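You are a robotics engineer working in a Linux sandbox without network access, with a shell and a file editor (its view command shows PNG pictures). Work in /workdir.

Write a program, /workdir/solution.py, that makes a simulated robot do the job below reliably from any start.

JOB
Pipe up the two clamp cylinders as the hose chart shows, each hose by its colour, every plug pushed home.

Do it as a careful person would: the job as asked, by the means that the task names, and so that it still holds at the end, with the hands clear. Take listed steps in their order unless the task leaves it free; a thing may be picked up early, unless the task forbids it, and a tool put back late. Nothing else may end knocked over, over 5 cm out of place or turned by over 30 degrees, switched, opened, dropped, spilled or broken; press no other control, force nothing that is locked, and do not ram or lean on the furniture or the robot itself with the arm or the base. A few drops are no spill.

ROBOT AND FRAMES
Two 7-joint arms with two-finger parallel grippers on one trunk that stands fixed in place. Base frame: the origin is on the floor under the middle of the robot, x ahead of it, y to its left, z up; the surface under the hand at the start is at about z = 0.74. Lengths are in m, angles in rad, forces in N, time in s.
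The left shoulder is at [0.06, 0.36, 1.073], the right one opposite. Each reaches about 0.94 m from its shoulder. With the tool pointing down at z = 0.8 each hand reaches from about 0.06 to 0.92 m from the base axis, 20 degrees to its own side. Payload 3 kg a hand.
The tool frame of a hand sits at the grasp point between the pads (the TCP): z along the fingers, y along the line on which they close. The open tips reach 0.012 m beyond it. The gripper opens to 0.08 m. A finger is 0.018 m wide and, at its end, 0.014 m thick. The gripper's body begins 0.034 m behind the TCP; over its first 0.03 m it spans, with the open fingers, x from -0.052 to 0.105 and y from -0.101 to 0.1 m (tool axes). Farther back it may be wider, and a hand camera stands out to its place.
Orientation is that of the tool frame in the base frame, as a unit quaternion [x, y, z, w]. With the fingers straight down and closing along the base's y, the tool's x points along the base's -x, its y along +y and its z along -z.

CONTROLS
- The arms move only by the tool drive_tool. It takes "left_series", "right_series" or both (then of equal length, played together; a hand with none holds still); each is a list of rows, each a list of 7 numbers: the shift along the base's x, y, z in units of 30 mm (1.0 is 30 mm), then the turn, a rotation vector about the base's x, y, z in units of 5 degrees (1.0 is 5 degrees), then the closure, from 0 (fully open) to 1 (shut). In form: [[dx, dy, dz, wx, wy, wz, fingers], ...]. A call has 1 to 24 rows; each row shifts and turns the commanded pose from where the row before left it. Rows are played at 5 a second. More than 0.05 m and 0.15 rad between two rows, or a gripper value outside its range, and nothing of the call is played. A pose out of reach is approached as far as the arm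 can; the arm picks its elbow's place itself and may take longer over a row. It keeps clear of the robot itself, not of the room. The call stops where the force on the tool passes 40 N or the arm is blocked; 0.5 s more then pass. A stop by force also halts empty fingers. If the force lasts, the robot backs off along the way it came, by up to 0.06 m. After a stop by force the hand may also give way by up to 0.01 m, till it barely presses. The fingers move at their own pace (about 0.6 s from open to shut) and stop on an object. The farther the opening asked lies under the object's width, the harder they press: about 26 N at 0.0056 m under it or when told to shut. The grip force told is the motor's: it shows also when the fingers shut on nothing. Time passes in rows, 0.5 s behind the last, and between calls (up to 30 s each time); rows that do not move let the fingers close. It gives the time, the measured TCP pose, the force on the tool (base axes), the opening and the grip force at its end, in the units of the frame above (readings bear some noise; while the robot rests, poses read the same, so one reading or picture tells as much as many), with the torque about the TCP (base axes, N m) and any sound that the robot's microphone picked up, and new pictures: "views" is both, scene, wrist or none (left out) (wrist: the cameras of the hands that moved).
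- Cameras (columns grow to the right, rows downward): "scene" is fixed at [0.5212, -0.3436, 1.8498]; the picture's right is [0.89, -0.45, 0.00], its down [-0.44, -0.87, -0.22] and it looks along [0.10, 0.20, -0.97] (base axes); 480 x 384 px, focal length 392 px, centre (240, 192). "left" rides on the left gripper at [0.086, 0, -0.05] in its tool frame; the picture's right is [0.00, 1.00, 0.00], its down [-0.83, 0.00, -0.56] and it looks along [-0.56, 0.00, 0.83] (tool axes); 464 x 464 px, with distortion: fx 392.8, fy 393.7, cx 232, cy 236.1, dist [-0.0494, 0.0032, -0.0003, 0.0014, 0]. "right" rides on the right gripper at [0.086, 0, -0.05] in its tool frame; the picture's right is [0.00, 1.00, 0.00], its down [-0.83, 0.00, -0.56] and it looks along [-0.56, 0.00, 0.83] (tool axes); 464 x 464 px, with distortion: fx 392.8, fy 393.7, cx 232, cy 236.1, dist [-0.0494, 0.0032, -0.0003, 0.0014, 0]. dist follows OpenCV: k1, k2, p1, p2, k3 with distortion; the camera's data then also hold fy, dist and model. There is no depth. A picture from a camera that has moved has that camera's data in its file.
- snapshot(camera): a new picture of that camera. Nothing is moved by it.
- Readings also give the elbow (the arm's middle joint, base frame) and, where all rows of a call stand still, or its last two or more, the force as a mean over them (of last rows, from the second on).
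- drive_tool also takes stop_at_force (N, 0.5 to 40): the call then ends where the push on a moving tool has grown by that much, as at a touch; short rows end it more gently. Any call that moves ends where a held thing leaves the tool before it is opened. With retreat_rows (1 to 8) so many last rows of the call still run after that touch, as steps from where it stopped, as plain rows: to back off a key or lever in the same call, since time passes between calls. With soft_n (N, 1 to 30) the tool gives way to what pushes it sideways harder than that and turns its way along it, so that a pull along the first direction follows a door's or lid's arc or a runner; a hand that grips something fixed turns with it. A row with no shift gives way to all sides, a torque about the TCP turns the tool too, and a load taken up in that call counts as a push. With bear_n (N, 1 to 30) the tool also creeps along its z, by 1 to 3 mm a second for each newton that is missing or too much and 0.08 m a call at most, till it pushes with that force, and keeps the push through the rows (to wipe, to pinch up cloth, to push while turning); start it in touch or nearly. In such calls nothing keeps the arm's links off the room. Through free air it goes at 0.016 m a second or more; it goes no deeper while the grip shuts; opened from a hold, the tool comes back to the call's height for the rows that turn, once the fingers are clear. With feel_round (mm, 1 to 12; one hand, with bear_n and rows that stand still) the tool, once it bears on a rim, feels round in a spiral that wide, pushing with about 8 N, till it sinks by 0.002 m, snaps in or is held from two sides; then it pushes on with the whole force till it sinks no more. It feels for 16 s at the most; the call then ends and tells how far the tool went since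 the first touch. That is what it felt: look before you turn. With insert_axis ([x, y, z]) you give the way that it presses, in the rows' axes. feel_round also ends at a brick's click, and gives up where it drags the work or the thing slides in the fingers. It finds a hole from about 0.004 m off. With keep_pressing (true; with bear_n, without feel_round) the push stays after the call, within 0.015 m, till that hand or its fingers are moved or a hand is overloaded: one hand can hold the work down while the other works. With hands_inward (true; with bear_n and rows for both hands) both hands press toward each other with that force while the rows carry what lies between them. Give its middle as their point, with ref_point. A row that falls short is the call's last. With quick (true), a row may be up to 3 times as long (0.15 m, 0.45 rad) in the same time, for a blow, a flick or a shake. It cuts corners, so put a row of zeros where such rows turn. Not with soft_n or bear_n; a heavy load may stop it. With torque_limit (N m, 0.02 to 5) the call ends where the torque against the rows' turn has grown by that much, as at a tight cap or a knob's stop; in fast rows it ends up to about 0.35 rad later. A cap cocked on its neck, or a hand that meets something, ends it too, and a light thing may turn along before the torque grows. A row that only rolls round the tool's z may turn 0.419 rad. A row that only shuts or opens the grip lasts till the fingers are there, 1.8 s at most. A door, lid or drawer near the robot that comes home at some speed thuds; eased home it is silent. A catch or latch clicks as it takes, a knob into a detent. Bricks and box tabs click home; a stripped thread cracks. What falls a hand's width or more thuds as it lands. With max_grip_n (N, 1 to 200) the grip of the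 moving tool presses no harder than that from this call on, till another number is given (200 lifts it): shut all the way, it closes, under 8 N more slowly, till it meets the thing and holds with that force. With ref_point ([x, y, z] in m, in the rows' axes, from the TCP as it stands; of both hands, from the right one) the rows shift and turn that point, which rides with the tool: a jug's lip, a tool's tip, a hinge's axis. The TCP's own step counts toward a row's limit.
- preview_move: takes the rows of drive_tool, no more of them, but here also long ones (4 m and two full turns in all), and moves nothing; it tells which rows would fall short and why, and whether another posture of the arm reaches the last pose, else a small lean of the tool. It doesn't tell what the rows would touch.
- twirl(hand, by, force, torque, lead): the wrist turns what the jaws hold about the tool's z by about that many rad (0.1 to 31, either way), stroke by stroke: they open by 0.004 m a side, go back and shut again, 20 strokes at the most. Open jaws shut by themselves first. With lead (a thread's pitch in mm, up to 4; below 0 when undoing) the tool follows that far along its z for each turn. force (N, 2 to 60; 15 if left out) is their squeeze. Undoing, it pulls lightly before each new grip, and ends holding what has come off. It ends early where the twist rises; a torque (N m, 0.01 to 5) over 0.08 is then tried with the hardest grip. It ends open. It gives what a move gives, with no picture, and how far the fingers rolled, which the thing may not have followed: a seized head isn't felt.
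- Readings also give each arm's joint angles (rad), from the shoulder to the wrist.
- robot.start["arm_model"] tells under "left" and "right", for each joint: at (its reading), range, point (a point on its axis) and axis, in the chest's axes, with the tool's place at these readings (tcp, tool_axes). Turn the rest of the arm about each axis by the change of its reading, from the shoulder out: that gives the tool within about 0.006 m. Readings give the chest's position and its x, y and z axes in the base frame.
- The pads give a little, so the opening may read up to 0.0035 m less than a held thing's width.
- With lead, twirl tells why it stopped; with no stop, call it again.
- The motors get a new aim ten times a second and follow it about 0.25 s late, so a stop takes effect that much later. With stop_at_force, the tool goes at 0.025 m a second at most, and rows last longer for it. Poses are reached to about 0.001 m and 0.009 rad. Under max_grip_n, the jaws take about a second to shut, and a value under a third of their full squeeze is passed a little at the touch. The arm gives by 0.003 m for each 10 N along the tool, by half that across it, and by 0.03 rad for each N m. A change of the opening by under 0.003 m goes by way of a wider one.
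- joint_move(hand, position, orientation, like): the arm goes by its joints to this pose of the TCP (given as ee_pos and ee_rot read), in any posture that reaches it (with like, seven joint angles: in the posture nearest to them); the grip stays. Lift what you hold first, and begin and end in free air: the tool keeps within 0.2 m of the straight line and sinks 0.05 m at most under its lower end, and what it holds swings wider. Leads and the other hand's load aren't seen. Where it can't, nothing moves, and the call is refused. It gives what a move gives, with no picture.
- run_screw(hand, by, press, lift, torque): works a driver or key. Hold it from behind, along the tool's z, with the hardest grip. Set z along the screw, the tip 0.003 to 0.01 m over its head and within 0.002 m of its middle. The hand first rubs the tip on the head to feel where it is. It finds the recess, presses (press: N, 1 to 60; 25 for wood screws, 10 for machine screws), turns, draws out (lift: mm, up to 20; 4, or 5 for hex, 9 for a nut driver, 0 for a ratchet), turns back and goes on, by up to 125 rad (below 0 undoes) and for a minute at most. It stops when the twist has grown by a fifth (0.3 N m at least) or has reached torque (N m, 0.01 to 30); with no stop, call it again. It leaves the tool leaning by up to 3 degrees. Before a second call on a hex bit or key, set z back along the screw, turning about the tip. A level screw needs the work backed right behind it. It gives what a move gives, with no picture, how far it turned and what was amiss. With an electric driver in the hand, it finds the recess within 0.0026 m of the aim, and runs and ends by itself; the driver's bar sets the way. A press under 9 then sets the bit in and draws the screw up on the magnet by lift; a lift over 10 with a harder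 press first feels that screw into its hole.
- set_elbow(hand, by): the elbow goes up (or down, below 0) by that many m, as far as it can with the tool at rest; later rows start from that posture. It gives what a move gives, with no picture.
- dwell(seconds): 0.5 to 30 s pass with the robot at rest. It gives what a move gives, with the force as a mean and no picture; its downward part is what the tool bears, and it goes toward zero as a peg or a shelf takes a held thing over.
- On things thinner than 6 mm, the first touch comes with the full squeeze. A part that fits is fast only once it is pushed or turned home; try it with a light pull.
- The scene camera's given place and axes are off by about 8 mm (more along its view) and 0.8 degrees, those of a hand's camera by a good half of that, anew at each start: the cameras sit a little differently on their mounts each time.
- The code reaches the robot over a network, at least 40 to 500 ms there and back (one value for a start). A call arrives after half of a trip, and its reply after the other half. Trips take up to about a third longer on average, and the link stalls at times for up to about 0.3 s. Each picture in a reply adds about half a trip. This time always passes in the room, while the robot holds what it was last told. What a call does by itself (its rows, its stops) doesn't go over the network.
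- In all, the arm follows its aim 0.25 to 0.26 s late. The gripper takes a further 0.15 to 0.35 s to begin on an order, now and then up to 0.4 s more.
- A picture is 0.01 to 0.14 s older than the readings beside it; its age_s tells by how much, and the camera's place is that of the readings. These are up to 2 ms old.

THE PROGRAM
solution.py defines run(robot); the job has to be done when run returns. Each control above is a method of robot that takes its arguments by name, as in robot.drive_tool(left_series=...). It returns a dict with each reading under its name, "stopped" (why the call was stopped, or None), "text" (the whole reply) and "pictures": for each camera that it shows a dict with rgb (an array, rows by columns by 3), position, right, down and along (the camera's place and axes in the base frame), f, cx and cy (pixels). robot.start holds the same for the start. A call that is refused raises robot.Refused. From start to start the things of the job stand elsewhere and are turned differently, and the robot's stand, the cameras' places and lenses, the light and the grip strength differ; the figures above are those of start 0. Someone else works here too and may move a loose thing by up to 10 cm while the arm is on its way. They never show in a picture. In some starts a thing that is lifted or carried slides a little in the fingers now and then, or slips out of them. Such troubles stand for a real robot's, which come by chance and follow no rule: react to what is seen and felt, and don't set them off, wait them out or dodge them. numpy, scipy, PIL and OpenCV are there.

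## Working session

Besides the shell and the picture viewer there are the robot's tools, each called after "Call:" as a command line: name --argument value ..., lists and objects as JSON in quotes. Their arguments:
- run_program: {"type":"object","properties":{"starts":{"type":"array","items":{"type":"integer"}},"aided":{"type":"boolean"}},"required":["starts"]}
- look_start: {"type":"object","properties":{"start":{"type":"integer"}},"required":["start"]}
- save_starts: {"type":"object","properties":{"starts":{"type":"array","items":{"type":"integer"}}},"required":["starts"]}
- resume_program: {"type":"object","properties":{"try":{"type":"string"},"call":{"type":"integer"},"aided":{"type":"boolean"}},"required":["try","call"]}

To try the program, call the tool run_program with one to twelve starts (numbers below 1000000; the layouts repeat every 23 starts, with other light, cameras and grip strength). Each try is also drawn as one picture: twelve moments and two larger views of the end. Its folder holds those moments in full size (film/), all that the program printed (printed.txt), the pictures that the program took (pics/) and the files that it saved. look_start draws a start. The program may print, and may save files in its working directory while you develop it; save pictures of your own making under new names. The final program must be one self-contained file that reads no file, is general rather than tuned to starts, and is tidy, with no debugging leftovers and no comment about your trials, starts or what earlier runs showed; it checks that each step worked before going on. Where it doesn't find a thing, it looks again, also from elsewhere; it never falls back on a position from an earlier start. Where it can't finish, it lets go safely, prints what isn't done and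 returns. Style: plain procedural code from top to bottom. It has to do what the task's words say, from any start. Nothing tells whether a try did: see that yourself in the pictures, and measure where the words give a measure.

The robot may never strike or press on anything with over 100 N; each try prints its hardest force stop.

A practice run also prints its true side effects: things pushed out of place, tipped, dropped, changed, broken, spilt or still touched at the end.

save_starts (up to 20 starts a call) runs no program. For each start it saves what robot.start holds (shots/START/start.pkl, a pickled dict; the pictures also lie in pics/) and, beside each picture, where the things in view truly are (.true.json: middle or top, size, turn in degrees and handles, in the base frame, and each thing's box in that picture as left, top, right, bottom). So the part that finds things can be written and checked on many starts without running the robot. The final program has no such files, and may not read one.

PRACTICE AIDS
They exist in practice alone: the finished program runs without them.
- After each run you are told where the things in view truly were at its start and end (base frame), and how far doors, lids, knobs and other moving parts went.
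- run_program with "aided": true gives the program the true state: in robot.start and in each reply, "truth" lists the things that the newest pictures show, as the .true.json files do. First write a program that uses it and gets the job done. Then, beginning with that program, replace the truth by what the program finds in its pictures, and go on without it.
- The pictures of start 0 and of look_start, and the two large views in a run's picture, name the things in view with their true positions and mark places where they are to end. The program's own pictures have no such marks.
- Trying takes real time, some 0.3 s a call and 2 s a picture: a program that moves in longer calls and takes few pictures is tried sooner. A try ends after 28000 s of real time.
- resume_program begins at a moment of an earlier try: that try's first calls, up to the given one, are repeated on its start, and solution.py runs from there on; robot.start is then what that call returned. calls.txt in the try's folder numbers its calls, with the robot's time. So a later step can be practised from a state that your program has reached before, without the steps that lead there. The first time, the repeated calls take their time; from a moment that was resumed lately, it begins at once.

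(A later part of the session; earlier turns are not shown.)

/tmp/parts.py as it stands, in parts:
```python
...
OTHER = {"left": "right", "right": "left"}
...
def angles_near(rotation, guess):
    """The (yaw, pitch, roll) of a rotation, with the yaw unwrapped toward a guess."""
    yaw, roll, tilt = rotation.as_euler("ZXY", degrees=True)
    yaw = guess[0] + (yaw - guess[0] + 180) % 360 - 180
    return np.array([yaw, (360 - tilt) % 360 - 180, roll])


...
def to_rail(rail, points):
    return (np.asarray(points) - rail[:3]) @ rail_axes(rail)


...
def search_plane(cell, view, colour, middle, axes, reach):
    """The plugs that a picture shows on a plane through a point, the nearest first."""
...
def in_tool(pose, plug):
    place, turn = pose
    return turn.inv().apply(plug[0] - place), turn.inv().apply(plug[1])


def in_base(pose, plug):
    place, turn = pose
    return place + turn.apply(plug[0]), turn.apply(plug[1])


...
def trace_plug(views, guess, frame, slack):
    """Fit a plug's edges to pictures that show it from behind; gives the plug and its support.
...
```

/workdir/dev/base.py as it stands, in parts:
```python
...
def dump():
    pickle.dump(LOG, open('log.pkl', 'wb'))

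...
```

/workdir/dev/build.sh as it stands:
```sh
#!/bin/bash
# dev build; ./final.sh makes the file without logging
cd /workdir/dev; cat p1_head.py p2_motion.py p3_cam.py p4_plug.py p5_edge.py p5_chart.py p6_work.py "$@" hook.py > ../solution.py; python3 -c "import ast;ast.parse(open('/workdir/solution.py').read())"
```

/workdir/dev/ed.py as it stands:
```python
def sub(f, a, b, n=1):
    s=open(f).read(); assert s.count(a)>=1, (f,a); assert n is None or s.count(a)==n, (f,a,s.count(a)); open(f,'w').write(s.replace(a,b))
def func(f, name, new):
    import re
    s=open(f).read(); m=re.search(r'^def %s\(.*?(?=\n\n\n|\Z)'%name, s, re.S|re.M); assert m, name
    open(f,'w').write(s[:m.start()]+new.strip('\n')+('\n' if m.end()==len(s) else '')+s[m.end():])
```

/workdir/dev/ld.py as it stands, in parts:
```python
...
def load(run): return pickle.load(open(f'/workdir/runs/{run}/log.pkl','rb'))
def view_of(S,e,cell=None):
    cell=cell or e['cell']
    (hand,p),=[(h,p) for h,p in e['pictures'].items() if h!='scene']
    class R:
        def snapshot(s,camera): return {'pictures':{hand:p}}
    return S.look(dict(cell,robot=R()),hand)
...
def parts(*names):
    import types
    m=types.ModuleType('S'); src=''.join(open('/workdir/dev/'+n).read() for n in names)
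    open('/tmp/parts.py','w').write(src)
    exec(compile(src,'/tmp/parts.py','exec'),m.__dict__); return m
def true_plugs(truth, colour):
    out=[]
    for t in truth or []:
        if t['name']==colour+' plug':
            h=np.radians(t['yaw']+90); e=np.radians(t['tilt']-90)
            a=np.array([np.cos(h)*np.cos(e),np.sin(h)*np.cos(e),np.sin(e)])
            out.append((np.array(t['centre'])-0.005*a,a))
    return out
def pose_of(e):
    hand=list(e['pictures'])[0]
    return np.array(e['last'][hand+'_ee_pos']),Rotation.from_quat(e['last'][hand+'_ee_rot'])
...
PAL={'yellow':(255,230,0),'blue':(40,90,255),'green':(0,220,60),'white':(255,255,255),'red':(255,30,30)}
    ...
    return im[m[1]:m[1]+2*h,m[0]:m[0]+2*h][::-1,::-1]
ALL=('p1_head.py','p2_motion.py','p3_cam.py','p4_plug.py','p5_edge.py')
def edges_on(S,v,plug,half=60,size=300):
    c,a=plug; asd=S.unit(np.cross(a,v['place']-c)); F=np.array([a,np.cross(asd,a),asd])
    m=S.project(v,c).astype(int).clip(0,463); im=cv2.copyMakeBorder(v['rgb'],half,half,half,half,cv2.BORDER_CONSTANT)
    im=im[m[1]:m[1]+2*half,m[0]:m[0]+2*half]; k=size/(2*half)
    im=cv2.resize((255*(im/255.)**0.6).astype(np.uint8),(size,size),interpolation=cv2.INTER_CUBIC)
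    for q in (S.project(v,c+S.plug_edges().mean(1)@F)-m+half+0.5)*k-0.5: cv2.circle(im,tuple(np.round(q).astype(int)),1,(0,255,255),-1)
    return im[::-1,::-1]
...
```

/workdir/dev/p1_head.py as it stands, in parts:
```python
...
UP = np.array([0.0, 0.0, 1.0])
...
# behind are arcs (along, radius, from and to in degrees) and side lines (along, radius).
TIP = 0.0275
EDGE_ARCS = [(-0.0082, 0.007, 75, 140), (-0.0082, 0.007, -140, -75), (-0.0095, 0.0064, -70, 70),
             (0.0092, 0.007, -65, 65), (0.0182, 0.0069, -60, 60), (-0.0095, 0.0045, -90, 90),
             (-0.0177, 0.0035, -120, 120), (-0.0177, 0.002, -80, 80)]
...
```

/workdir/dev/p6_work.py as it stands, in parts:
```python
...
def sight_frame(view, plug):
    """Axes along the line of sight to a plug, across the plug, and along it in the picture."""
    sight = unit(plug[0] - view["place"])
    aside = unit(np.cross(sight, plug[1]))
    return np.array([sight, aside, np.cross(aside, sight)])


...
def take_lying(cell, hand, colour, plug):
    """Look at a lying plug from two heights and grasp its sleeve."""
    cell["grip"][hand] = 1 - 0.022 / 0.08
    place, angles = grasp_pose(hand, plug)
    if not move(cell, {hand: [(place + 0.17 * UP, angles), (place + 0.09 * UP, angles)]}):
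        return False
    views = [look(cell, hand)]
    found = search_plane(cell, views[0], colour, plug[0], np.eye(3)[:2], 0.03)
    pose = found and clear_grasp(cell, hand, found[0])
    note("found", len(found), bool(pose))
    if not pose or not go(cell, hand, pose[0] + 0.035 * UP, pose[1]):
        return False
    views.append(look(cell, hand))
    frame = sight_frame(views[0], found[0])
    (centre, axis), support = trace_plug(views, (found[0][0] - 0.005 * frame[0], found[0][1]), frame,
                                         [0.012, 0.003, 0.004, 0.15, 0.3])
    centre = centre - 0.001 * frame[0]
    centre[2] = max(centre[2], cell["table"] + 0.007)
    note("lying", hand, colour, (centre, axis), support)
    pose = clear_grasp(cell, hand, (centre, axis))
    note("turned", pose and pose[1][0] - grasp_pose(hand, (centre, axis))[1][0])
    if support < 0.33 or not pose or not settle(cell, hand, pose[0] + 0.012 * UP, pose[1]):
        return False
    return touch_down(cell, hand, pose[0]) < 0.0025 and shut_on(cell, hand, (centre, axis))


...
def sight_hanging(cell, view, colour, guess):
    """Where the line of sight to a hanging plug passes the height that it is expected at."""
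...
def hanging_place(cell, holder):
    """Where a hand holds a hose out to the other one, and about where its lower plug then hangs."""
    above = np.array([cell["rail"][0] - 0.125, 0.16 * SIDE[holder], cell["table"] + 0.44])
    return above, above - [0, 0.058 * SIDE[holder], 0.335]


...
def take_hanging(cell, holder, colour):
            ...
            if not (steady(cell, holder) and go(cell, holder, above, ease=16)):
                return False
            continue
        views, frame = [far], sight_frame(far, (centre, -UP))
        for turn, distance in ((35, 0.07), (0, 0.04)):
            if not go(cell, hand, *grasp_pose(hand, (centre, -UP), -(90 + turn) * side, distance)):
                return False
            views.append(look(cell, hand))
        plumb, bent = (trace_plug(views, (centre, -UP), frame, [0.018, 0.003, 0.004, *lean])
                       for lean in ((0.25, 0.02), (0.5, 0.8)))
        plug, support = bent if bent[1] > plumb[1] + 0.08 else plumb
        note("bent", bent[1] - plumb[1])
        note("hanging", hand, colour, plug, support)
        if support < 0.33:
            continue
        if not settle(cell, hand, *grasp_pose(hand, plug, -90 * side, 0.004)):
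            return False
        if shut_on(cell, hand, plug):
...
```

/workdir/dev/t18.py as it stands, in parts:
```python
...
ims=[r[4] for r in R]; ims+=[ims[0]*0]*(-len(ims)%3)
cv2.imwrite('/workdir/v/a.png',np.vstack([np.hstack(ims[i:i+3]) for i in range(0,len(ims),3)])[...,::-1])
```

```bash
cd /workdir/dev; cat > t21.py <<'EOF'
from ld import *
import re
from multiprocessing import Pool
S=parts(*ALL,'p6_work.py'); S.note=lambda *a:None
def one(run):
    L=load(run); out=[]
    notes={int(m[1]):(m[2],m[3],float(m[4]),np.array(m[5].split(),float)/1000) for l in open(f'/workdir/runs/{run}/dev.txt') for m in [re.match(r'#(\d+) \S+ lying (\w+) (\w+) q=([\d.]+) c=\[(.*?)\]',l)] if m}
    for i,e in enumerate(L):
        if e['n'] in notes and e['stack'][1]=='take_lying':
            hand,colour,q,c0=notes[e['n']]; cell=e['cell']
            V=[view_of(S,L[i-1]),view_of(S,e)]
            c0[2]=cell['table']+0.007
            f=S.search_plane(cell,V[0],colour,c0,np.eye(3)[:2],0.03)
            if not f: continue
            fr=S.sight_frame(V[0],f[0]); g=f[0][0]-0.005*fr[0]
            p,q2=S.trace_plug(V,(g,f[0][1]),fr,[0.014,0.004,0.008,0.15,0.3])
            out.append((run,e['n'],colour,q,float(q2),(fr@(p[0]-g))*1000))
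    return out
runs=[r.split('/')[-1] for r in sorted(glob.glob('/workdir/runs/0*_start*')) if r.split('/')[-1][:3] in ('026','028','031')]
with Pool(2) as p: R=sum(p.map(one,runs),[])
for c in PAL:
    d=np.array([r[5] for r in R if r[2]==c]); print(c,len(d),'mean',d.mean(0).round(1),'min',d.min(0).round(1),'max',d.max(0).round(1))
for r in R:
    if abs(r[4]-r[3])>0.025: print(r[:4],round(r[4],2),r[5].round(1))
EOF
python3 t21.py; cat > t22.py <<'EOF'
import re,glob,numpy as np,sys
R=[]
for f in sorted(glob.glob('/workdir/runs/0*/dev.txt')):
    run=f.split('/')[-2]
    if run[:3] not in sys.argv[1:]: continue
    T=open(f).read()
    for m in re.finditer(r'#(\d+) t=(\S+) port (.*?) \S+\n.*?believed (\w+) (\w+) q=(\S+) c=\[(.*?)\] a=\[(.*?)\]\n.*?held \w+ \w+ q=(\S+) c=\[(.*?)\] a=\[(.*?)\]\n(.*?)t=(\S+) pushed (\d+)',T,re.S):
        b,h=np.array(m[7].split(),float),np.array(m[10].split(),float); ab,ah=float(m[8].split()[2]),float(m[11].split()[2])
        def tip(c,a): a=np.radians(a); return c[[0,2]]+27.5*np.array([-np.cos(a),np.sin(a)])
        d=tip(h,ah)-tip(b,ab); a=np.radians(ab); side=d@[np.sin(a),np.cos(a)]
        w=re.search(r'touch: \[(.*?)\]',m[12]); w=np.array(w[1].split(','),float)*1000 if w else np.zeros(3)
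        R.append((round(float(m[9])-float(m[6]),2),round(side,1),round(float(m[13])-float(m[2]),1),m[14],w.round(1).tolist(),run[1:3]+'/'+run[9:],m[1],m[5],'SLID' in m[12]))
print(len(R),'dur pct',np.percentile([r[2] for r in R],[50,90,99]),'no snap',sum(r[3]!='5' for r in R))
R.sort(reverse=True)
for r in R:
    if r[0]>=0.08 or r[2]>10.5 or r[3]!='5': print(*r)
EOF
python3 t22.py 017 020 021 026 028 031
```

```text
yellow 32 mean [ 3.4  0.  -3.6] min [ 1.6 -0.8 -4.2] max [ 4.9  0.5 -3. ]
blue 29 mean [ 2.5  0.  -4. ] min [-0.5 -0.7 -4.5] max [ 3.7  0.5 -3.2]
green 29 mean [ 2.8  0.1 -4. ] min [ 1.6 -0.5 -4.8] max [ 4.2  0.7 -3.3]
white 36 mean [ 2.7 -0.1 -4.1] min [ 0.6 -1.2 -6. ] max [8.  1.7 2. ]
red 31 mean [ 2.9  0.1 -3.8] min [ 0.6 -0.6 -4.3] max [ 4.3  0.6 -3.2]
('026_start6902', 57, 'white', 0.42) 0.54 [ 1.6  1.1 -5.7]
('026_start6902', 154, 'white', 0.47) 0.5 [ 2.2 -1.2 -5. ]
('026_start6902', 278, 'green', 0.46) 0.53 [ 2.2 -0.2 -4.8]
('026_start6903', 189, 'white', 0.43) 0.52 [ 1.8 -0.6 -5.4]
('026_start6909', 145, 'blue', 0.56) 0.6 [-0.5  0.4 -4.4]
('026_start6909', 213, 'white', 0.49) 0.55 [ 4.1  0.7 -2.5]
('026_start6910', 63, 'white', 0.44) 0.55 [ 1.   0.9 -5.6]
('026_start6917', 256, 'white', 0.43) 0.54 [ 1.5 -0.4 -5.6]
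('026_start6918', 63, 'green', 0.48) 0.52 [ 3.2  0.  -3.9]
('028_start9200', 57, 'white', 0.52) 0.57 [ 1.3  0.5 -4.8]
('028_start9200', 97, 'white', 0.47) 0.5 [ 2.2 -1.2 -4.8]
('028_start9202', 190, 'white', 0.43) 0.55 [ 1.7  1.7 -4.4]
('028_start9202', 228, 'white', 0.29) 0.39 [ 0.6 -0.4 -5.1]
('028_start9202', 265, 'white', 0.31) 0.43 [ 3.1 -0.  -2.5]
('028_start9206', 257, 'white', 0.51) 0.54 [ 1.6 -0.9 -4.6]
('028_start9208', 258, 'white', 0.51) 0.58 [ 3.3 -0.  -4. ]
('028_start9209', 57, 'white', 0.55) 0.59 [ 2.8  1.1 -3.9]
('028_start9210', 63, 'white', 0.5) 0.58 [ 1.7  0.9 -4.9]
('028_start9210', 263, 'green', 0.51) 0.55 [ 2.6 -0.3 -4.5]
('028_start9211', 123, 'green', 0.47) 0.53 [ 2.1  0.5 -4.1]
('028_start9211', 192, 'white', 0.44) 0.48 [ 3.7 -1.2 -4.5]
('028_start9213', 190, 'white', 0.44) 0.47 [ 3.8 -1.  -2.8]
('028_start9217', 189, 'white', 0.45) 0.58 [ 1.   0.4 -6. ]
('031_start11500', 57, 'white', 0.52) 0.59 [ 1.7 -0.3 -5.3]
('031_start11500', 97, 'white', 0.47) 0.57 [ 1.2 -0.9 -5.4]
('031_start11509', 57, 'white', 0.42) 0.49 [ 0.6  1.4 -5.3]
('031_start11509', 296, 'blue', 0.5) 0.53 [ 0.6  0.4 -4.4]
('031_start11510', 63, 'white', 0.51) 0.57 [ 3.6  1.3 -5.3]
352 dur pct [ 7.9    9.6   16.137] no snap 2
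0.13 1.0 8.1 5 [5.9, 0.2, 0.7] 28/9215 84 green False
0.1 1.7 15.5 13 [3.2, -1.3, 1.6] 31/11510 159 yellow False
0.09 -4.2 8.0 5 [6.5, 0.1, -0.4] 28/9202 149 yellow False
0.04 4.9 10.9 5 [9.0, -0.4, 3.7] 28/9211 151 green False
0.03 1.3 12.7 5 [6.2, 0.1, 0.0] 28/9209 257 blue False
0.03 -2.1 13.6 5 [6.1, -1.0, 1.0] 26/6918 580 red False
0.02 1.9 10.5 13 [6.0, 0.6, 0.1] 28/9217 231 white False
0.02 -3.5 14.0 5 [6.0, 0.3, 1.2] 31/11509 180 white False
0.01 4.2 11.3 5 [8.8, 0.0, 4.5] 31/11518 178 green False
0.01 1.9 14.6 5 [6.3, 0.3, 0.9] 26/6913 151 blue False
0.01 1.6 16.8 5 [6.2, 0.0, 0.5] 26/6917 84 red False
0.01 0.4 12.4 5 [6.4, -0.2, 0.0] 20/2340 302 blue False
0.01 0.2 13.4 5 [8.8, 1.6, -0.5] 26/6902 163 white False
0.01 -0.2 11.8 5 [6.3, 0.0, 0.9] 26/6902 98 white False
0.01 -0.6 11.9 5 [6.0, -0.2, 0.2] 26/6909 173 blue False
0.01 -0.8 13.7 5 [5.8, -0.2, 0.1] 26/6918 457 yellow False
0.0 2.5 11.0 5 [6.3, 1.1, 0.8] 31/11519 284 yellow False
0.0 1.9 12.2 5 [6.1, -0.3, 0.2] 28/9210 236 yellow False
0.0 1.0 12.6 5 [5.9, -0.4, 0.5] 21/2341 273 red False
0.0 0.5 12.3 5 [6.4, -0.1, -0.8] 26/6912 356 blue False
0.0 0.3 13.6 5 [6.5, 0.2, -0.2] 20/2340 98 red False
0.0 0.2 20.5 5 [6.9, -0.4, 1.2] 26/6902 304 green False
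0.0 -0.3 12.1 5 [6.5, -0.1, 0.3] 28/9209 393 yellow False
0.0 -1.0 22.8 5 [7.5, -0.2, 5.8] 28/9212 318 yellow False
0.0 -1.3 17.0 5 [6.7, -0.9, 1.6] 26/6918 592 red False
```

```bash
cd /workdir/dev; cat > t23.py <<'EOF'
from ld import *
import re
from multiprocessing import Pool
S=parts(*ALL,'p6_work.py'); S.note=lambda *a:None
def err(p,t):
    a=t[1]; 
    if abs(a[2])>0.7: F=np.array([a,[1,0,0],[0,1,0]])
    else: F=np.array([a,np.cross(S.UP,a),S.UP])
    return np.r_[F@(p[0]-t[0])*1000,np.degrees(F[1:]@(p[1]-t[1]))]
def one(run):
    L=load(run); out=[]
    txt=open(f'/workdir/runs/{run}/dev.txt').read()
    notes={int(m[1]):(m[2],m[3],m[4]) for m in re.finditer(r'#(\d+) \S+ (lying|hanging) (\w+) (\w+) q=',txt)}
    for i,e in enumerate(L):
        if e['n'] not in notes or not e['truth']: continue
        kind,hand,colour=notes[e['n']]; cell=e['cell']
        T=true_plugs(e['truth'],colour); tp=pose_of(e)[0]
        if not T: continue
        t=min(T,key=lambda t:np.linalg.norm(t[0]-tp))
        if np.linalg.norm(t[0]-tp)>0.07: continue
        if kind=='lying':
            V=[view_of(S,L[i-1]),view_of(S,e)]
            f=S.search_plane(cell,V[0],colour,np.r_[t[0][:2],cell['table']+0.007],np.eye(3)[:2],0.03)
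            if not f: continue
            fr=S.sight_frame(V[0],f[0])
            R=[S.trace_plug(V,(f[0][0]+np.array(o)@fr,f[0][1]),fr,[0.012,0.003,w,0.15,0.3]) for o,w in (([-0.005,0,0],0.004),([-0.002,0,-0.004],0.005))]
        else:
            W=[view_of(S,x) for x in L[i-5:i-1]]; _,guess=S.hanging_place(cell,S.OTHER[hand])
            places=[S.sight_hanging(cell,v,colour,guess) for v in W]
            if any(p is None for p in places): continue
            k=np.argmin(np.linalg.norm(places-np.mean(places,axis=0),axis=1)); c=places[k]
            V=[W[k],view_of(S,L[i-1]),view_of(S,e)]; fr=S.sight_frame(W[k],(c,-S.UP))
            R=[S.trace_plug(V,(c+np.array(o)@fr,-S.UP),fr,[0.018,0.003,w,0.25,0.02]) for o,w in (([0,0,0],0.004),([0.004,0,-0.004],0.005))]
        out.append((kind,run,e['n'],colour,[r[1] for r in R],[err(r[0],t) for r in R],fr[0]))
    return out
runs=[r.split('/')[-1] for r in sorted(glob.glob('/workdir/runs/0*_start*')) if r.split('/')[-1][:3] in ('014','022')]
with Pool(2) as p: R=sum(p.map(one,runs),[])
pickle.dump(R,open('/tmp/t23.pkl','wb'))
np.set_printoptions(suppress=True,linewidth=150)
for kind in ('lying','hanging'):
    for k in (0,1):
        d=np.array([r[5][k] for r in R if r[0]==kind]); q=[r[4][k] for r in R if r[0]==kind]
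        print(kind,'old' if k==0 else 'new',len(d),'q',np.round([min(q),np.median(q)],2),'med',np.median(d,0).round(1),'sd',d.std(0).round(1),'maxabs',np.abs(d-np.median(d,0)).max(0).round(1))
EOF
time python3 t23.py
```

```text
lying old 97 q [0.41 0.55] med [ 0.8 -0.1 -0.9 -0.1  0. ] sd [2.3 0.9 1.  8.5 1.1] maxabs [ 8.4  4.8  3.1 56.2  5. ]
lying new 97 q [0.47 0.55] med [ 0.3 -0.1 -0.6 -0.1 -0.3] sd [2.1 0.9 0.7 8.5 0.6] maxabs [ 8.9  5.2  3.5 56.1  2. ]
hanging old 43 q [0.29 0.51] med [ 1.3  0.  -0.1  1.1  1.4] sd [1.4 0.5 1.1 2.3 3.4] maxabs [ 5.3  1.3  3.7  8.  15. ]
hanging new 43 q [0.29 0.51] med [ 1.1  0.1 -0.   1.2  1.5] sd [1.3 0.5 1.  2.4 3.5] maxabs [ 5.   1.3  3.5  8.4 16. ]
real	2m16.360s
user	4m9.595s
sys	0m2.367s
```

```bash
cd /workdir/dev; cat > /tmp/e3.py <<'EOF'
import sys; sys.path.insert(0,'/workdir/dev')
from ed import *
sub('p1_head.py','''TIP = 0.0275
''','''TIP = 0.0275
PATCH = 0.004    # seen from behind, the sleeve's patch of colour lies this far ahead of its middle
''')
sub('p6_work.py','''    (centre, axis), support = trace_plug(views, (found[0][0] - 0.005 * frame[0], found[0][1]), frame,
                                         [0.012, 0.003, 0.004, 0.15, 0.3])
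''','''    guess = found[0][0] - [0.002, 0, PATCH] @ frame, found[0][1]
    (centre, axis), support = trace_plug(views, guess, frame, [0.012, 0.003, 0.005, 0.15, 0.3])
''')
sub('p6_work.py','''        plumb, bent = (trace_plug(views, (centre, -UP), frame, [0.018, 0.003, 0.004, *lean])
''','''        centre = centre + [0.004, 0, -PATCH] @ frame
        plumb, bent = (trace_plug(views, (centre, -UP), frame, [0.018, 0.003, 0.005, *lean])
''')
EOF
python3 /tmp/e3.py; cat > /tmp/v.py <<'EOF'
import sys,json; sys.path.insert(0,'/workdir/dev')
from ld import *
S=parts(*ALL,'p6_work.py'); S.note=lambda *a:None
L=load('031_start11519'); e=[e for e in L if e['n']==364][0]; cell=e['cell']
v0=view_of(S,e); pose0=pose_of(e)
# camera in tool
ct=pose0[1].inv().apply(v0['told'][0]-pose0[0]); Rt=pose0[1].as_matrix().T@v0['told'][1]
ims=[]
for name in ('416_left',):
    j=json.load(open(f'/workdir/runs/030_start11519/pics/{name}.json')); im=cv2.imread(f'/workdir/runs/030_start11519/pics/{name}.png')[...,::-1].copy()
    p=dict(e['pictures']['left'],rgb=im,position=j['position'],right=j['right'],down=j['down'],along=j['along'])
    v=view_of(S,dict(e,pictures={'left':p}))
    R=Rotation.from_matrix(v['told'][1]@Rt.T); pose=(v['told'][0]-R.apply(ct),R)
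    print('angles',S.angles_near(R,[0,0,0]).round(1), 'ref',S.angles_near(pose0[1],[0,0,0]).round(1))
    for vv,ps in ((v0,pose0),(v,pose)):
        plug=S.in_base(ps,cell['held']['left']); aside=ps[1].apply([0,1,0]); fr=np.array([plug[1],aside,np.cross(plug[1],aside)])
        _,u=S.trace_plug([vv],plug,fr,[0.002,0.001,0.002,0.03,0.12]); s,q=S.trace_plug([vv],plug,fr,[0.012,0.002,0.008,0.06,0.4])
        t=S.in_tool(ps,s); print(round(float(u),2),round(float(q),2),(t[0]*1000).round(1),np.degrees(np.arcsin(t[1])).round(),'tip in rail',(S.to_rail(cell['rail'],s[0]+S.TIP*s[1])*1000).round(1),'elev',np.degrees(np.arcsin(s[1][2])).round())
        ims.append(edges_on(S,vv,s,80,400))
cv2.imwrite('/workdir/v/a.png',np.hstack(ims)[...,::-1])
EOF
python3 /tmp/v.py
```

```text
angles [ 0.4 18.2 -0.4] ref [ 0.8 18.4  0.1]
0.48 0.49 [-4.6  0.8 10.3] [-76.   1.  14.] tip in rail [ -9.4 -67.4   1.1] elev 5.0
0.55 0.55 [-3.3  0.7 10.3] [-79.   0.  11.] tip in rail [-11.  -68.4   3.2] elev 7.0
```

View /workdir/v/a.png

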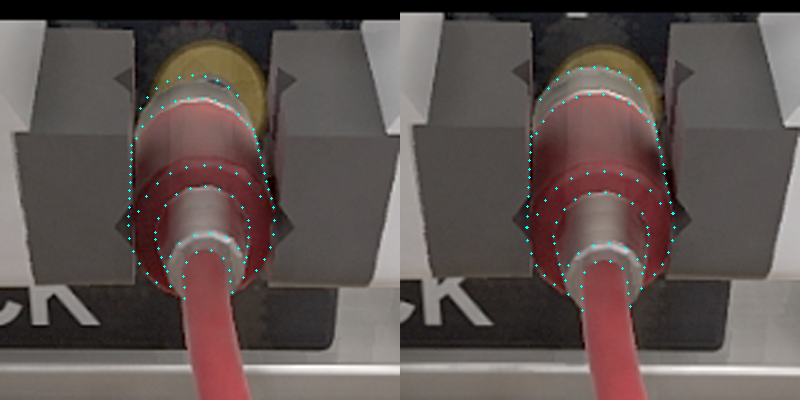

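```bash
cd /workdir/dev; ./build.sh; python3 -c "print(13800%23)"
```

```text
0
```

Call:
run_program --starts '[13800,13802,13806,13808,13809,13810,13811,13812,13813,13815,13817,13818]'

```text
start 13800: the program ran to its end; ended at 717 s after 430 calls; force stops 0; side effects: none; picture: runs/032_start13800/film.png
truly, at the start (base frame, m): blue hose middle [0.74, 0.148, 0.749]; blue plug middle [0.888, 0.245, 0.747], turned -76.0 degrees; blue plug middle [0.653, -0.008, 0.747], turned 165.0 degrees; yellow hose middle [0.693, -0.386, 0.743]; yellow plug middle [0.726, -0.204, 0.747], turned -11.0 degrees; yellow plug middle [0.652, -0.567, 0.747], turned 169.0 degrees; green hose middle [0.607, 0.201, 0.743]; green plug middle [0.614, 0.386, 0.747], turned -4.0 degrees; green plug middle [0.59, 0.017, 0.747], turned 176.0 degrees; white hose middle [0.649, -0.181, 0.743]; white plug middle [0.626, 0.003, 0.747], turned 7.0 degrees; white plug middle [0.669, -0.365, 0.747], turned -173.0 degrees; red hose middle [0.684, 0.19, 0.743]; red plug middle [0.655, 0.373, 0.747], turned 4.0 degrees; red plug middle [0.706, 0.007, 0.747], turned -173.0 degrees
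truly, at the end (base frame, m): blue hose middle [0.656, 0.032, 0.763]; blue plug middle [0.752, 0.068, 0.785], turned -92.0 degrees; blue plug middle [0.752, -0.01, 0.785], turned -91.0 degrees; yellow hose middle [0.66, 0.031, 0.768]; yellow plug middle [0.752, 0.112, 0.785], turned -90.0 degrees; yellow plug middle [0.752, -0.045, 0.784], turned -90.0 degrees; green hose middle [0.66, -0.145, 0.761]; green plug middle [0.752, -0.08, 0.785], turned -89.0 degrees; green plug middle [0.752, -0.208, 0.785], turned -91.0 degrees; white hose middle [0.66, -0.185, 0.76]; white plug middle [0.751, -0.116, 0.785], turned -89.0 degrees; white plug middle [0.752, -0.252, 0.785], turned -90.0 degrees; red hose middle [0.667, -0.252, 0.77]; red plug middle [0.752, -0.15, 0.785], turned -90.0 degrees; red plug middle [0.752, -0.355, 0.785], turned -90.0 degrees
All five hoses are fitted as the chart shows.
real s 870 pics 119

start 13802: the program ran to its end; ended at 655 s after 390 calls; force stops 0; side effects: none; picture: runs/032_start13802/film.png
truly, at the start (base frame, m): blue hose middle [0.709, 0.173, 0.744]; blue plug middle [0.753, 0.351, 0.747], turned -8.0 degrees; blue plug middle [0.642, 0.002, 0.747], turned 166.0 degrees; yellow hose middle [0.643, -0.271, 0.744]; yellow plug middle [0.647, -0.085, 0.747], turned -2.0 degrees; green hose middle [0.634, 0.225, 0.743]; green plug middle [0.658, 0.408, 0.747], turned -9.0 degrees; green plug middle [0.599, 0.043, 0.747], turned 171.0 degrees; white hose middle [0.658, -0.194, 0.743]; white plug middle [0.594, -0.02, 0.747], turned 20.0 degrees; white plug middle [0.719, -0.369, 0.747], turned -160.0 degrees; red hose middle [0.698, 0.125, 0.743]; red plug middle [0.685, 0.309, 0.747], turned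 -1.0 degrees; red plug middle [0.699, -0.06, 0.747], turned 178.0 degrees
truly, at the end (base frame, m): blue hose middle [0.658, 0.095, 0.762]; blue plug middle [0.752, 0.118, 0.784], turned -90.0 degrees; blue plug middle [0.752, 0.04, 0.785], turned -90.0 degrees; yellow hose middle [0.661, 0.082, 0.764]; yellow plug middle [0.752, 0.162, 0.785], turned -90.0 degrees; yellow plug middle [0.752, 0.005, 0.784], turned -90.0 degrees; green hose middle [0.659, -0.096, 0.763]; green plug middle [0.752, -0.03, 0.785], turned -89.0 degrees; green plug middle [0.752, -0.158, 0.785], turned -90.0 degrees; white hose middle [0.66, -0.134, 0.761]; white plug middle [0.752, -0.202, 0.785], turned -90.0 degrees; white plug middle [0.752, -0.065, 0.785], turned -90.0 degrees; red hose middle [0.667, -0.202, 0.771]; red plug middle [0.752, -0.1, 0.785], turned -90.0 degrees; red plug middle [0.752, -0.305, 0.785], turned -90.0 degrees
All five hoses are fitted as the chart shows.
real s 822 pics 105

start 13806: the program ran to its end; ended at 778 s after 396 calls; force stops 0; side effects: none; picture: runs/032_start13806/film.png
truly, at the start (base frame, m): blue hose middle [0.71, 0.208, 0.743]; blue plug middle [0.74, 0.39, 0.747], turned -5.0 degrees; blue plug middle [0.663, 0.031, 0.747], turned 174.0 degrees; yellow hose middle [0.613, -0.297, 0.743]; yellow plug middle [0.589, -0.113, 0.747], turned 6.0 degrees; yellow plug middle [0.63, -0.481, 0.747], turned -174.0 degrees; green hose middle [0.636, 0.235, 0.743]; green plug middle [0.644, 0.42, 0.747], turned -4.0 degrees; green plug middle [0.618, 0.05, 0.747], turned 176.0 degrees; white hose middle [0.715, -0.316, 0.743]; white plug middle [0.677, -0.134, 0.747], turned 11.0 degrees; white plug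 middle [0.748, -0.498, 0.747], turned -169.0 degrees; red hose middle [0.726, 0.157, 0.744]; red plug middle [0.695, 0.338, 0.747], turned 5.0 degrees; red plug middle [0.725, -0.026, 0.747], turned 172.0 degrees
truly, at the end (base frame, m): blue hose middle [0.657, 0.084, 0.761]; blue plug middle [0.752, 0.118, 0.784], turned -91.0 degrees; blue plug middle [0.752, 0.04, 0.785], turned -90.0 degrees; yellow hose middle [0.661, 0.083, 0.766]; yellow plug middle [0.752, 0.162, 0.785], turned -90.0 degrees; yellow plug middle [0.752, 0.005, 0.784], turned -95.0 degrees; green hose middle [0.66, -0.093, 0.761]; green plug middle [0.752, -0.03, 0.785], turned -90.0 degrees; green plug middle [0.752, -0.158, 0.785], turned -90.0 degrees; white hose middle [0.66, -0.136, 0.762]; white plug middle [0.752, -0.065, 0.785], turned -90.0 degrees; white plug middle [0.752, -0.202, 0.785], turned -91.0 degrees; red hose middle [0.671, -0.201, 0.761]; red plug middle [0.752, -0.1, 0.784], turned -90.0 degrees; red plug middle [0.752, -0.305, 0.785], turned -90.0 degrees
All five hoses are fitted as the chart shows.
real s 921 pics 109

start 13808: the program ran to its end; ended at 717 s after 386 calls; force stops 0; side effects: none; picture: runs/032_start13808/film.png
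truly, at the start (base frame, m): blue hose middle [0.732, 0.274, 0.744]; blue plug middle [0.772, 0.454, 0.747], turned -12.0 degrees; blue plug middle [0.678, 0.098, 0.747], turned 170.0 degrees; yellow hose middle [0.707, -0.275, 0.745]; yellow plug middle [0.738, -0.094, 0.747], turned -21.0 degrees; yellow plug middle [0.702, -0.46, 0.747], turned -178.0 degrees; green hose middle [0.612, 0.173, 0.743]; green plug middle [0.583, 0.356, 0.747], turned 7.0 degrees; green plug middle [0.63, -0.011, 0.747], turned -173.0 degrees; white hose middle [0.723, -0.311, 0.743]; white plug middle [0.682, -0.132, 0.747], turned 0.0 degrees; white plug middle [0.795, -0.481, 0.747], turned -154.0 degrees; red hose middle [0.719, 0.216, 0.743]; red plug middle [0.733, 0.4, 0.747], turned -10.0 degrees; red plug middle [0.705, 0.032, 0.747], turned 176.0 degrees
truly, at the end (base frame, m): blue hose middle [0.655, 0.081, 0.766]; blue plug middle [0.752, 0.118, 0.785], turned -90.0 degrees; blue plug middle [0.752, 0.04, 0.786], turned -90.0 degrees; yellow hose middle [0.661, 0.085, 0.762]; yellow plug middle [0.752, 0.162, 0.785], turned -90.0 degrees; yellow plug middle [0.752, 0.005, 0.785], turned -90.0 degrees; green hose middle [0.66, -0.095, 0.76]; green plug middle [0.752, -0.03, 0.784], turned -90.0 degrees; green plug middle [0.752, -0.158, 0.785], turned -90.0 degrees; white hose middle [0.66, -0.135, 0.762]; white plug middle [0.752, -0.065, 0.785], turned -90.0 degrees; white plug middle [0.752, -0.202, 0.785], turned -90.0 degrees; red hose middle [0.668, -0.202, 0.769]; red plug middle [0.752, -0.1, 0.785], turned -90.0 degrees; red plug middle [0.752, -0.305, 0.785], turned -90.0 degrees
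All five hoses are fitted as the chart shows.
real s 901 pics 105

start 13809: the program ran to its end; ended at 744 s after 414 calls; force stops 0; side effects: none; picture: runs/032_start13809/film.png
truly, at the start (base frame, m): blue hose middle [0.706, 0.226, 0.745]; blue plug middle [0.787, 0.384, 0.747], turned -22.0 degrees; blue plug middle [0.562, 0.132, 0.748], turned 102.0 degrees; yellow hose middle [0.719, -0.263, 0.743]; yellow plug middle [0.716, -0.078, 0.747], turned 0.0 degrees; yellow plug middle [0.713, -0.448, 0.747], turned 180.0 degrees; green hose middle [0.649, 0.276, 0.743]; green plug middle [0.703, 0.453, 0.747], turned -19.0 degrees; green plug middle [0.585, 0.102, 0.747], turned 162.0 degrees; white hose middle [0.656, -0.193, 0.743]; white plug middle [0.605, -0.015, 0.747], turned 15.0 degrees; white plug middle [0.703, -0.372, 0.747], turned -165.0 degrees; red hose middle [0.7, 0.136, 0.746]; red plug middle [0.827, 0.245, 0.757], turned -76.0 degrees; red plug middle [0.664, -0.034, 0.747], turned -176.0 degrees
truly, at the end (base frame, m): blue hose middle [0.665, 0.063, 0.762]; blue plug middle [0.752, 0.118, 0.785], turned 99.0 degrees; blue plug middle [0.752, 0.04, 0.785], turned -89.0 degrees; yellow hose middle [0.661, 0.082, 0.766]; yellow plug middle [0.752, 0.162, 0.785], turned -90.0 degrees; yellow plug middle [0.752, 0.005, 0.785], turned -90.0 degrees; green hose middle [0.66, -0.096, 0.763]; green plug middle [0.752, -0.03, 0.785], turned -89.0 degrees; green plug middle [0.752, -0.158, 0.785], turned -90.0 degrees; white hose middle [0.661, -0.136, 0.761]; white plug middle [0.752, -0.065, 0.785], turned -89.0 degrees; white plug middle [0.752, -0.202, 0.785], turned -90.0 degrees; red hose middle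 [0.668, -0.203, 0.767]; red plug middle [0.752, -0.1, 0.786], turned -90.0 degrees; red plug middle [0.752, -0.305, 0.785], turned -90.0 degrees
All five hoses are fitted as the chart shows.
real s 943 pics 111

start 13810: the program ran to its end; ended at 693 s after 398 calls; force stops 0; side effects: none; picture: runs/032_start13810/film.png
truly, at the start (base frame, m): blue hose middle [0.657, 0.32, 0.744]; blue plug middle [0.649, 0.505, 0.747], turned -4.0 degrees; blue plug middle [0.653, 0.135, 0.747], turned -180.0 degrees; yellow hose middle [0.709, -0.246, 0.743]; yellow plug middle [0.723, -0.061, 0.747], turned -6.0 degrees; green hose middle [0.652, 0.383, 0.743]; green plug middle [0.692, 0.564, 0.747], turned -12.0 degrees; green plug middle [0.608, 0.203, 0.747], turned 169.0 degrees; white hose middle [0.673, -0.096, 0.744]; white plug middle [0.608, 0.077, 0.747], turned 20.0 degrees; white plug middle [0.736, -0.27, 0.747], turned -157.0 degrees; red hose middle [0.75, 0.297, 0.743]; red plug middle [0.765, 0.482, 0.747], turned -6.0 degrees; red plug middle [0.727, 0.113, 0.747], turned 174.0 degrees
truly, at the end (base frame, m): blue hose middle [0.656, 0.181, 0.763]; blue plug middle [0.752, 0.218, 0.784], turned -91.0 degrees; blue plug middle [0.752, 0.14, 0.785], turned -89.0 degrees; yellow hose middle [0.663, 0.182, 0.761]; yellow plug middle [0.752, 0.262, 0.785], turned -90.0 degrees; yellow plug middle [0.752, 0.105, 0.785], turned -89.0 degrees; green hose middle [0.66, 0.008, 0.76]; green plug middle [0.752, 0.07, 0.784], turned -90.0 degrees; green plug middle [0.752, -0.058, 0.785], turned -90.0 degrees; white hose middle [0.661, -0.035, 0.761]; white plug middle [0.752, 0.035, 0.784], turned -90.0 degrees; white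 plug middle [0.752, -0.102, 0.785], turned -90.0 degrees; red hose middle [0.667, -0.101, 0.77]; red plug middle [0.752, 0.0, 0.785], turned -90.0 degrees; red plug middle [0.752, -0.205, 0.785], turned -90.0 degrees
All five hoses are fitted as the chart shows.
real s 860 pics 107

start 13811: the program ran to its end; ended at 808 s after 393 calls; force stops 0; side effects: none; picture: runs/032_start13811/film.png
truly, at the start (base frame, m): blue hose middle [0.743, 0.266, 0.743]; blue plug middle [0.781, 0.443, 0.747], turned -7.0 degrees; blue plug middle [0.645, 0.115, 0.747], turned 137.0 degrees; yellow hose middle [0.586, -0.27, 0.743]; yellow plug middle [0.575, -0.085, 0.747], turned 2.0 degrees; yellow plug middle [0.589, -0.455, 0.747], turned -178.0 degrees; green hose middle [0.614, 0.257, 0.743]; green plug middle [0.62, 0.442, 0.747], turned -9.0 degrees; green plug middle [0.609, 0.071, 0.747], turned 178.0 degrees; white hose middle [0.632, -0.215, 0.743]; white plug middle [0.616, -0.03, 0.747], turned 4.0 degrees; white plug middle [0.643, -0.4, 0.747], turned -176.0 degrees; red hose middle [0.665, 0.186, 0.743]; red plug middle [0.637, 0.369, 0.747], turned 7.0 degrees; red plug middle [0.694, 0.003, 0.747], turned -168.0 degrees
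truly, at the end (base frame, m): blue hose middle [0.658, 0.088, 0.762]; blue plug middle [0.752, 0.118, 0.785], turned -90.0 degrees; blue plug middle [0.752, 0.04, 0.785], turned -90.0 degrees; yellow hose middle [0.66, 0.083, 0.766]; yellow plug middle [0.752, 0.162, 0.785], turned -90.0 degrees; yellow plug middle [0.752, 0.005, 0.785], turned -90.0 degrees; green hose middle [0.661, -0.095, 0.761]; green plug middle [0.752, -0.03, 0.785], turned -90.0 degrees; green plug middle [0.752, -0.158, 0.785], turned -90.0 degrees; white hose middle [0.661, -0.134, 0.762]; white plug middle [0.752, -0.065, 0.785], turned -90.0 degrees; white plug middle [0.752, -0.202, 0.785], turned -90.0 degrees; red hose middle [0.668, -0.202, 0.768]; red plug middle [0.751, -0.1, 0.785], turned -90.0 degrees; red plug middle [0.752, -0.305, 0.785], turned -89.0 degrees
All five hoses are fitted as the chart shows.
real s 916 pics 105

start 13812: the program ran to its end; ended at 814 s after 405 calls; force stops 0; side effects: none; picture: runs/032_start13812/film.png
truly, at the start (base frame, m): blue hose middle [0.585, 0.064, 0.743]; blue plug middle [0.574, 0.249, 0.747], turned 2.0 degrees; blue plug middle [0.584, -0.122, 0.747], turned -178.0 degrees; yellow hose middle [0.612, -0.262, 0.743]; yellow plug middle [0.645, -0.08, 0.747], turned -13.0 degrees; yellow plug middle [0.598, -0.446, 0.747], turned -179.0 degrees; green hose middle [0.64, 0.251, 0.743]; green plug middle [0.664, 0.435, 0.747], turned -9.0 degrees; green plug middle [0.605, 0.069, 0.747], turned 171.0 degrees; white hose middle [0.641, -0.204, 0.744]; white plug middle [0.597, -0.026, 0.747], turned 6.0 degrees; white plug middle [0.661, -0.386, 0.747], turned 176.0 degrees; red hose middle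 [0.701, 0.189, 0.743]; red plug middle [0.709, 0.374, 0.747], turned -4.0 degrees; red plug middle [0.686, 0.004, 0.747], turned 176.0 degrees
truly, at the end (base frame, m): blue hose middle [0.657, 0.085, 0.762]; blue plug middle [0.752, 0.118, 0.785], turned -90.0 degrees; blue plug middle [0.752, 0.04, 0.785], turned -90.0 degrees; yellow hose middle [0.66, 0.082, 0.766]; yellow plug middle [0.752, 0.162, 0.785], turned -90.0 degrees; yellow plug middle [0.752, 0.005, 0.785], turned -90.0 degrees; green hose middle [0.66, -0.095, 0.761]; green plug middle [0.752, -0.03, 0.784], turned -88.0 degrees; green plug middle [0.752, -0.158, 0.785], turned -90.0 degrees; white hose middle [0.661, -0.138, 0.761]; white plug middle [0.751, -0.065, 0.786], turned -89.0 degrees; white plug middle [0.752, -0.202, 0.785], turned -90.0 degrees; red hose middle [0.668, -0.201, 0.768]; red plug middle [0.752, -0.1, 0.784], turned -89.0 degrees; red plug middle [0.752, -0.305, 0.785], turned -90.0 degrees
All five hoses are fitted as the chart shows.
real s 964 pics 109

start 13813: the program ran to its end; ended at 724 s after 413 calls; force stops 0; side effects: none; picture: runs/032_start13813/film.png
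truly, at the start (base frame, m): blue hose middle [0.717, 0.166, 0.744]; blue plug middle [0.775, 0.342, 0.747], turned -19.0 degrees; blue plug middle [0.649, -0.006, 0.747], turned 166.0 degrees; yellow hose middle [0.685, -0.253, 0.743]; yellow plug middle [0.663, -0.069, 0.747], turned 5.0 degrees; yellow plug middle [0.698, -0.438, 0.747], turned -175.0 degrees; green hose middle [0.585, 0.138, 0.743]; green plug middle [0.579, 0.323, 0.747], turned 0.0 degrees; green plug middle [0.581, -0.047, 0.747], turned -180.0 degrees; white hose middle [0.634, -0.3, 0.743]; white plug middle [0.623, -0.115, 0.747], turned 3.0 degrees; white plug middle [0.641, -0.485, 0.747], turned -177.0 degrees; red hose middle [0.702, 0.189, 0.743]; red plug middle [0.684, 0.374, 0.747], turned 4.0 degrees; red plug middle [0.712, 0.004, 0.747], turned -175.0 degrees
truly, at the end (base frame, m): blue hose middle [0.656, 0.033, 0.761]; blue plug middle [0.752, 0.068, 0.784], turned -92.0 degrees; blue plug middle [0.752, -0.01, 0.784], turned -88.0 degrees; yellow hose middle [0.66, 0.033, 0.767]; yellow plug middle [0.752, 0.112, 0.785], turned -90.0 degrees; yellow plug middle [0.752, -0.045, 0.784], turned -90.0 degrees; green hose middle [0.66, -0.145, 0.764]; green plug middle [0.752, -0.08, 0.784], turned 90.0 degrees; green plug middle [0.752, -0.208, 0.785], turned 90.0 degrees; white hose middle [0.66, -0.185, 0.764]; white plug middle [0.752, -0.115, 0.785], turned -90.0 degrees; white plug middle [0.752, -0.252, 0.785], turned -90.0 degrees; red hose middle [0.667, -0.252, 0.77]; red plug middle [0.752, -0.15, 0.785], turned -90.0 degrees; red plug middle [0.752, -0.355, 0.785], turned -90.0 degrees
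All five hoses are fitted as the chart shows.
real s 916 pics 111

start 13815: the program ran to its end; ended at 677 s after 391 calls; force stops 0; side effects: none; picture: runs/032_start13815/film.png
truly, at the start (base frame, m): blue hose middle [0.71, 0.261, 0.744]; blue plug middle [0.686, 0.443, 0.747], turned -2.0 degrees; blue plug middle [0.73, 0.077, 0.747], turned -175.0 degrees; yellow hose middle [0.627, -0.262, 0.743]; yellow plug middle [0.609, -0.078, 0.747], turned 4.0 degrees; yellow plug middle [0.636, -0.447, 0.747], turned -176.0 degrees; green hose middle [0.619, 0.172, 0.743]; green plug middle [0.6, 0.357, 0.747], turned 4.0 degrees; green plug middle [0.627, -0.013, 0.747], turned -176.0 degrees; white hose middle [0.7, -0.304, 0.743]; white plug middle [0.701, -0.119, 0.747], turned -1.0 degrees; white plug middle [0.694, -0.489, 0.747], turned 179.0 degrees; red hose middle [0.716, 0.197, 0.744]; red plug middle [0.718, 0.382, 0.747], turned 0.0 degrees; red plug middle [0.714, 0.012, 0.747], turned -176.0 degrees
truly, at the end (base frame, m): blue hose middle [0.656, 0.081, 0.764]; blue plug middle [0.752, 0.118, 0.785], turned -90.0 degrees; blue plug middle [0.752, 0.04, 0.785], turned -91.0 degrees; yellow hose middle [0.662, 0.085, 0.761]; yellow plug middle [0.752, 0.162, 0.785], turned -90.0 degrees; yellow plug middle [0.752, 0.005, 0.785], turned -90.0 degrees; green hose middle [0.66, -0.093, 0.76]; green plug middle [0.752, -0.03, 0.785], turned -90.0 degrees; green plug middle [0.752, -0.158, 0.785], turned -90.0 degrees; white hose middle [0.661, -0.138, 0.763]; white plug middle [0.752, -0.065, 0.785], turned -90.0 degrees; white plug middle [0.752, -0.202, 0.785], turned -90.0 degrees; red hose middle [0.669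, -0.203, 0.767]; red plug middle [0.752, -0.1, 0.785], turned 90.0 degrees; red plug middle [0.752, -0.305, 0.785], turned 91.0 degrees
All five hoses are fitted as the chart shows.
real s 853 pics 105

start 13817: the program ran to its end; ended at 742 s after 423 calls; force stops 0; side effects: none; picture: runs/032_start13817/film.png
truly, at the start (base frame, m): blue hose middle [0.652, 0.237, 0.743]; blue plug middle [0.653, 0.422, 0.747], turned -2.0 degrees; blue plug middle [0.64, 0.052, 0.747], turned 178.0 degrees; yellow hose middle [0.725, -0.257, 0.743]; yellow plug middle [0.714, -0.072, 0.747], turned 2.0 degrees; yellow plug middle [0.728, -0.443, 0.747], turned -178.0 degrees; green hose middle [0.61, 0.258, 0.743]; green plug middle [0.602, 0.443, 0.747], turned 1.0 degrees; green plug middle [0.607, 0.072, 0.747], turned -179.0 degrees; white hose middle [0.62, -0.199, 0.743]; white plug middle [0.588, -0.016, 0.747], turned 9.0 degrees; white plug middle [0.647, -0.382, 0.747], turned -171.0 degrees; red hose middle [0.682, 0.071, 0.743]; red plug middle [0.715, 0.253, 0.747], turned -11.0 degrees; red plug middle [0.642, -0.11, 0.747], turned 169.0 degrees
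truly, at the end (base frame, m): blue hose middle [0.656, 0.084, 0.761]; blue plug middle [0.752, 0.118, 0.785], turned -90.0 degrees; blue plug middle [0.752, 0.04, 0.784], turned -90.0 degrees; yellow hose middle [0.66, 0.082, 0.766]; yellow plug middle [0.752, 0.162, 0.785], turned -90.0 degrees; yellow plug middle [0.752, 0.005, 0.784], turned -90.0 degrees; green hose middle [0.66, -0.094, 0.761]; green plug middle [0.752, -0.03, 0.785], turned -90.0 degrees; green plug middle [0.752, -0.158, 0.785], turned -90.0 degrees; white hose middle [0.661, -0.134, 0.762]; white plug middle [0.752, -0.065, 0.786], turned -90.0 degrees; white plug middle [0.752, -0.202, 0.785], turned -90.0 degrees; red hose middle [0.666, -0.202, 0.77]; red plug middle [0.751, -0.1, 0.784], turned -90.0 degrees; red plug middle [0.752, -0.305, 0.786], turned -90.0 degrees
All five hoses are fitted as the chart shows.
real s 943 pics 112

start 13818: the program ran to its end; ended at 790 s after 432 calls; force stops 0; side effects: none; picture: runs/032_start13818/film.png
truly, at the start (base frame, m): blue hose middle [0.693, 0.068, 0.744]; blue plug middle [0.666, 0.252, 0.747], turned 8.0 degrees; blue plug middle [0.735, -0.112, 0.747], turned -157.0 degrees; yellow hose middle [0.694, -0.227, 0.744]; yellow plug middle [0.735, -0.046, 0.747], turned -12.0 degrees; yellow plug middle [0.648, -0.406, 0.747], turned 168.0 degrees; green hose middle [0.633, 0.246, 0.743]; green plug middle [0.628, 0.431, 0.747], turned 0.0 degrees; green plug middle [0.627, 0.061, 0.747], turned 180.0 degrees; white hose middle [0.71, -0.241, 0.743]; white plug middle [0.664, -0.064, 0.747], turned 12.0 degrees; white plug middle [0.707, -0.42, 0.747], turned 162.0 degrees; red hose middle [0.73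, 0.198, 0.743]; red plug middle [0.735, 0.383, 0.747], turned -3.0 degrees; red plug middle [0.717, 0.013, 0.747], turned 178.0 degrees
truly, at the end (base frame, m): blue hose middle [0.657, 0.082, 0.761]; blue plug middle [0.752, 0.118, 0.785], turned -90.0 degrees; blue plug middle [0.752, 0.04, 0.785], turned -90.0 degrees; yellow hose middle [0.66, 0.084, 0.768]; yellow plug middle [0.752, 0.162, 0.785], turned -88.0 degrees; yellow plug middle [0.752, 0.005, 0.785], turned -89.0 degrees; green hose middle [0.66, -0.094, 0.761]; green plug middle [0.752, -0.03, 0.785], turned -90.0 degrees; green plug middle [0.752, -0.158, 0.785], turned -90.0 degrees; white hose middle [0.66, -0.135, 0.761]; white plug middle [0.751, -0.065, 0.785], turned -90.0 degrees; white plug middle [0.752, -0.202, 0.784], turned -90.0 degrees; red hose middle [0.668, -0.202, 0.768]; red plug middle [0.752, -0.1, 0.785], turned -89.0 degrees; red plug middle [0.752, -0.305, 0.786], turned -90.0 degrees
All five hoses are fitted as the chart shows.
real s 955 pics 119
```

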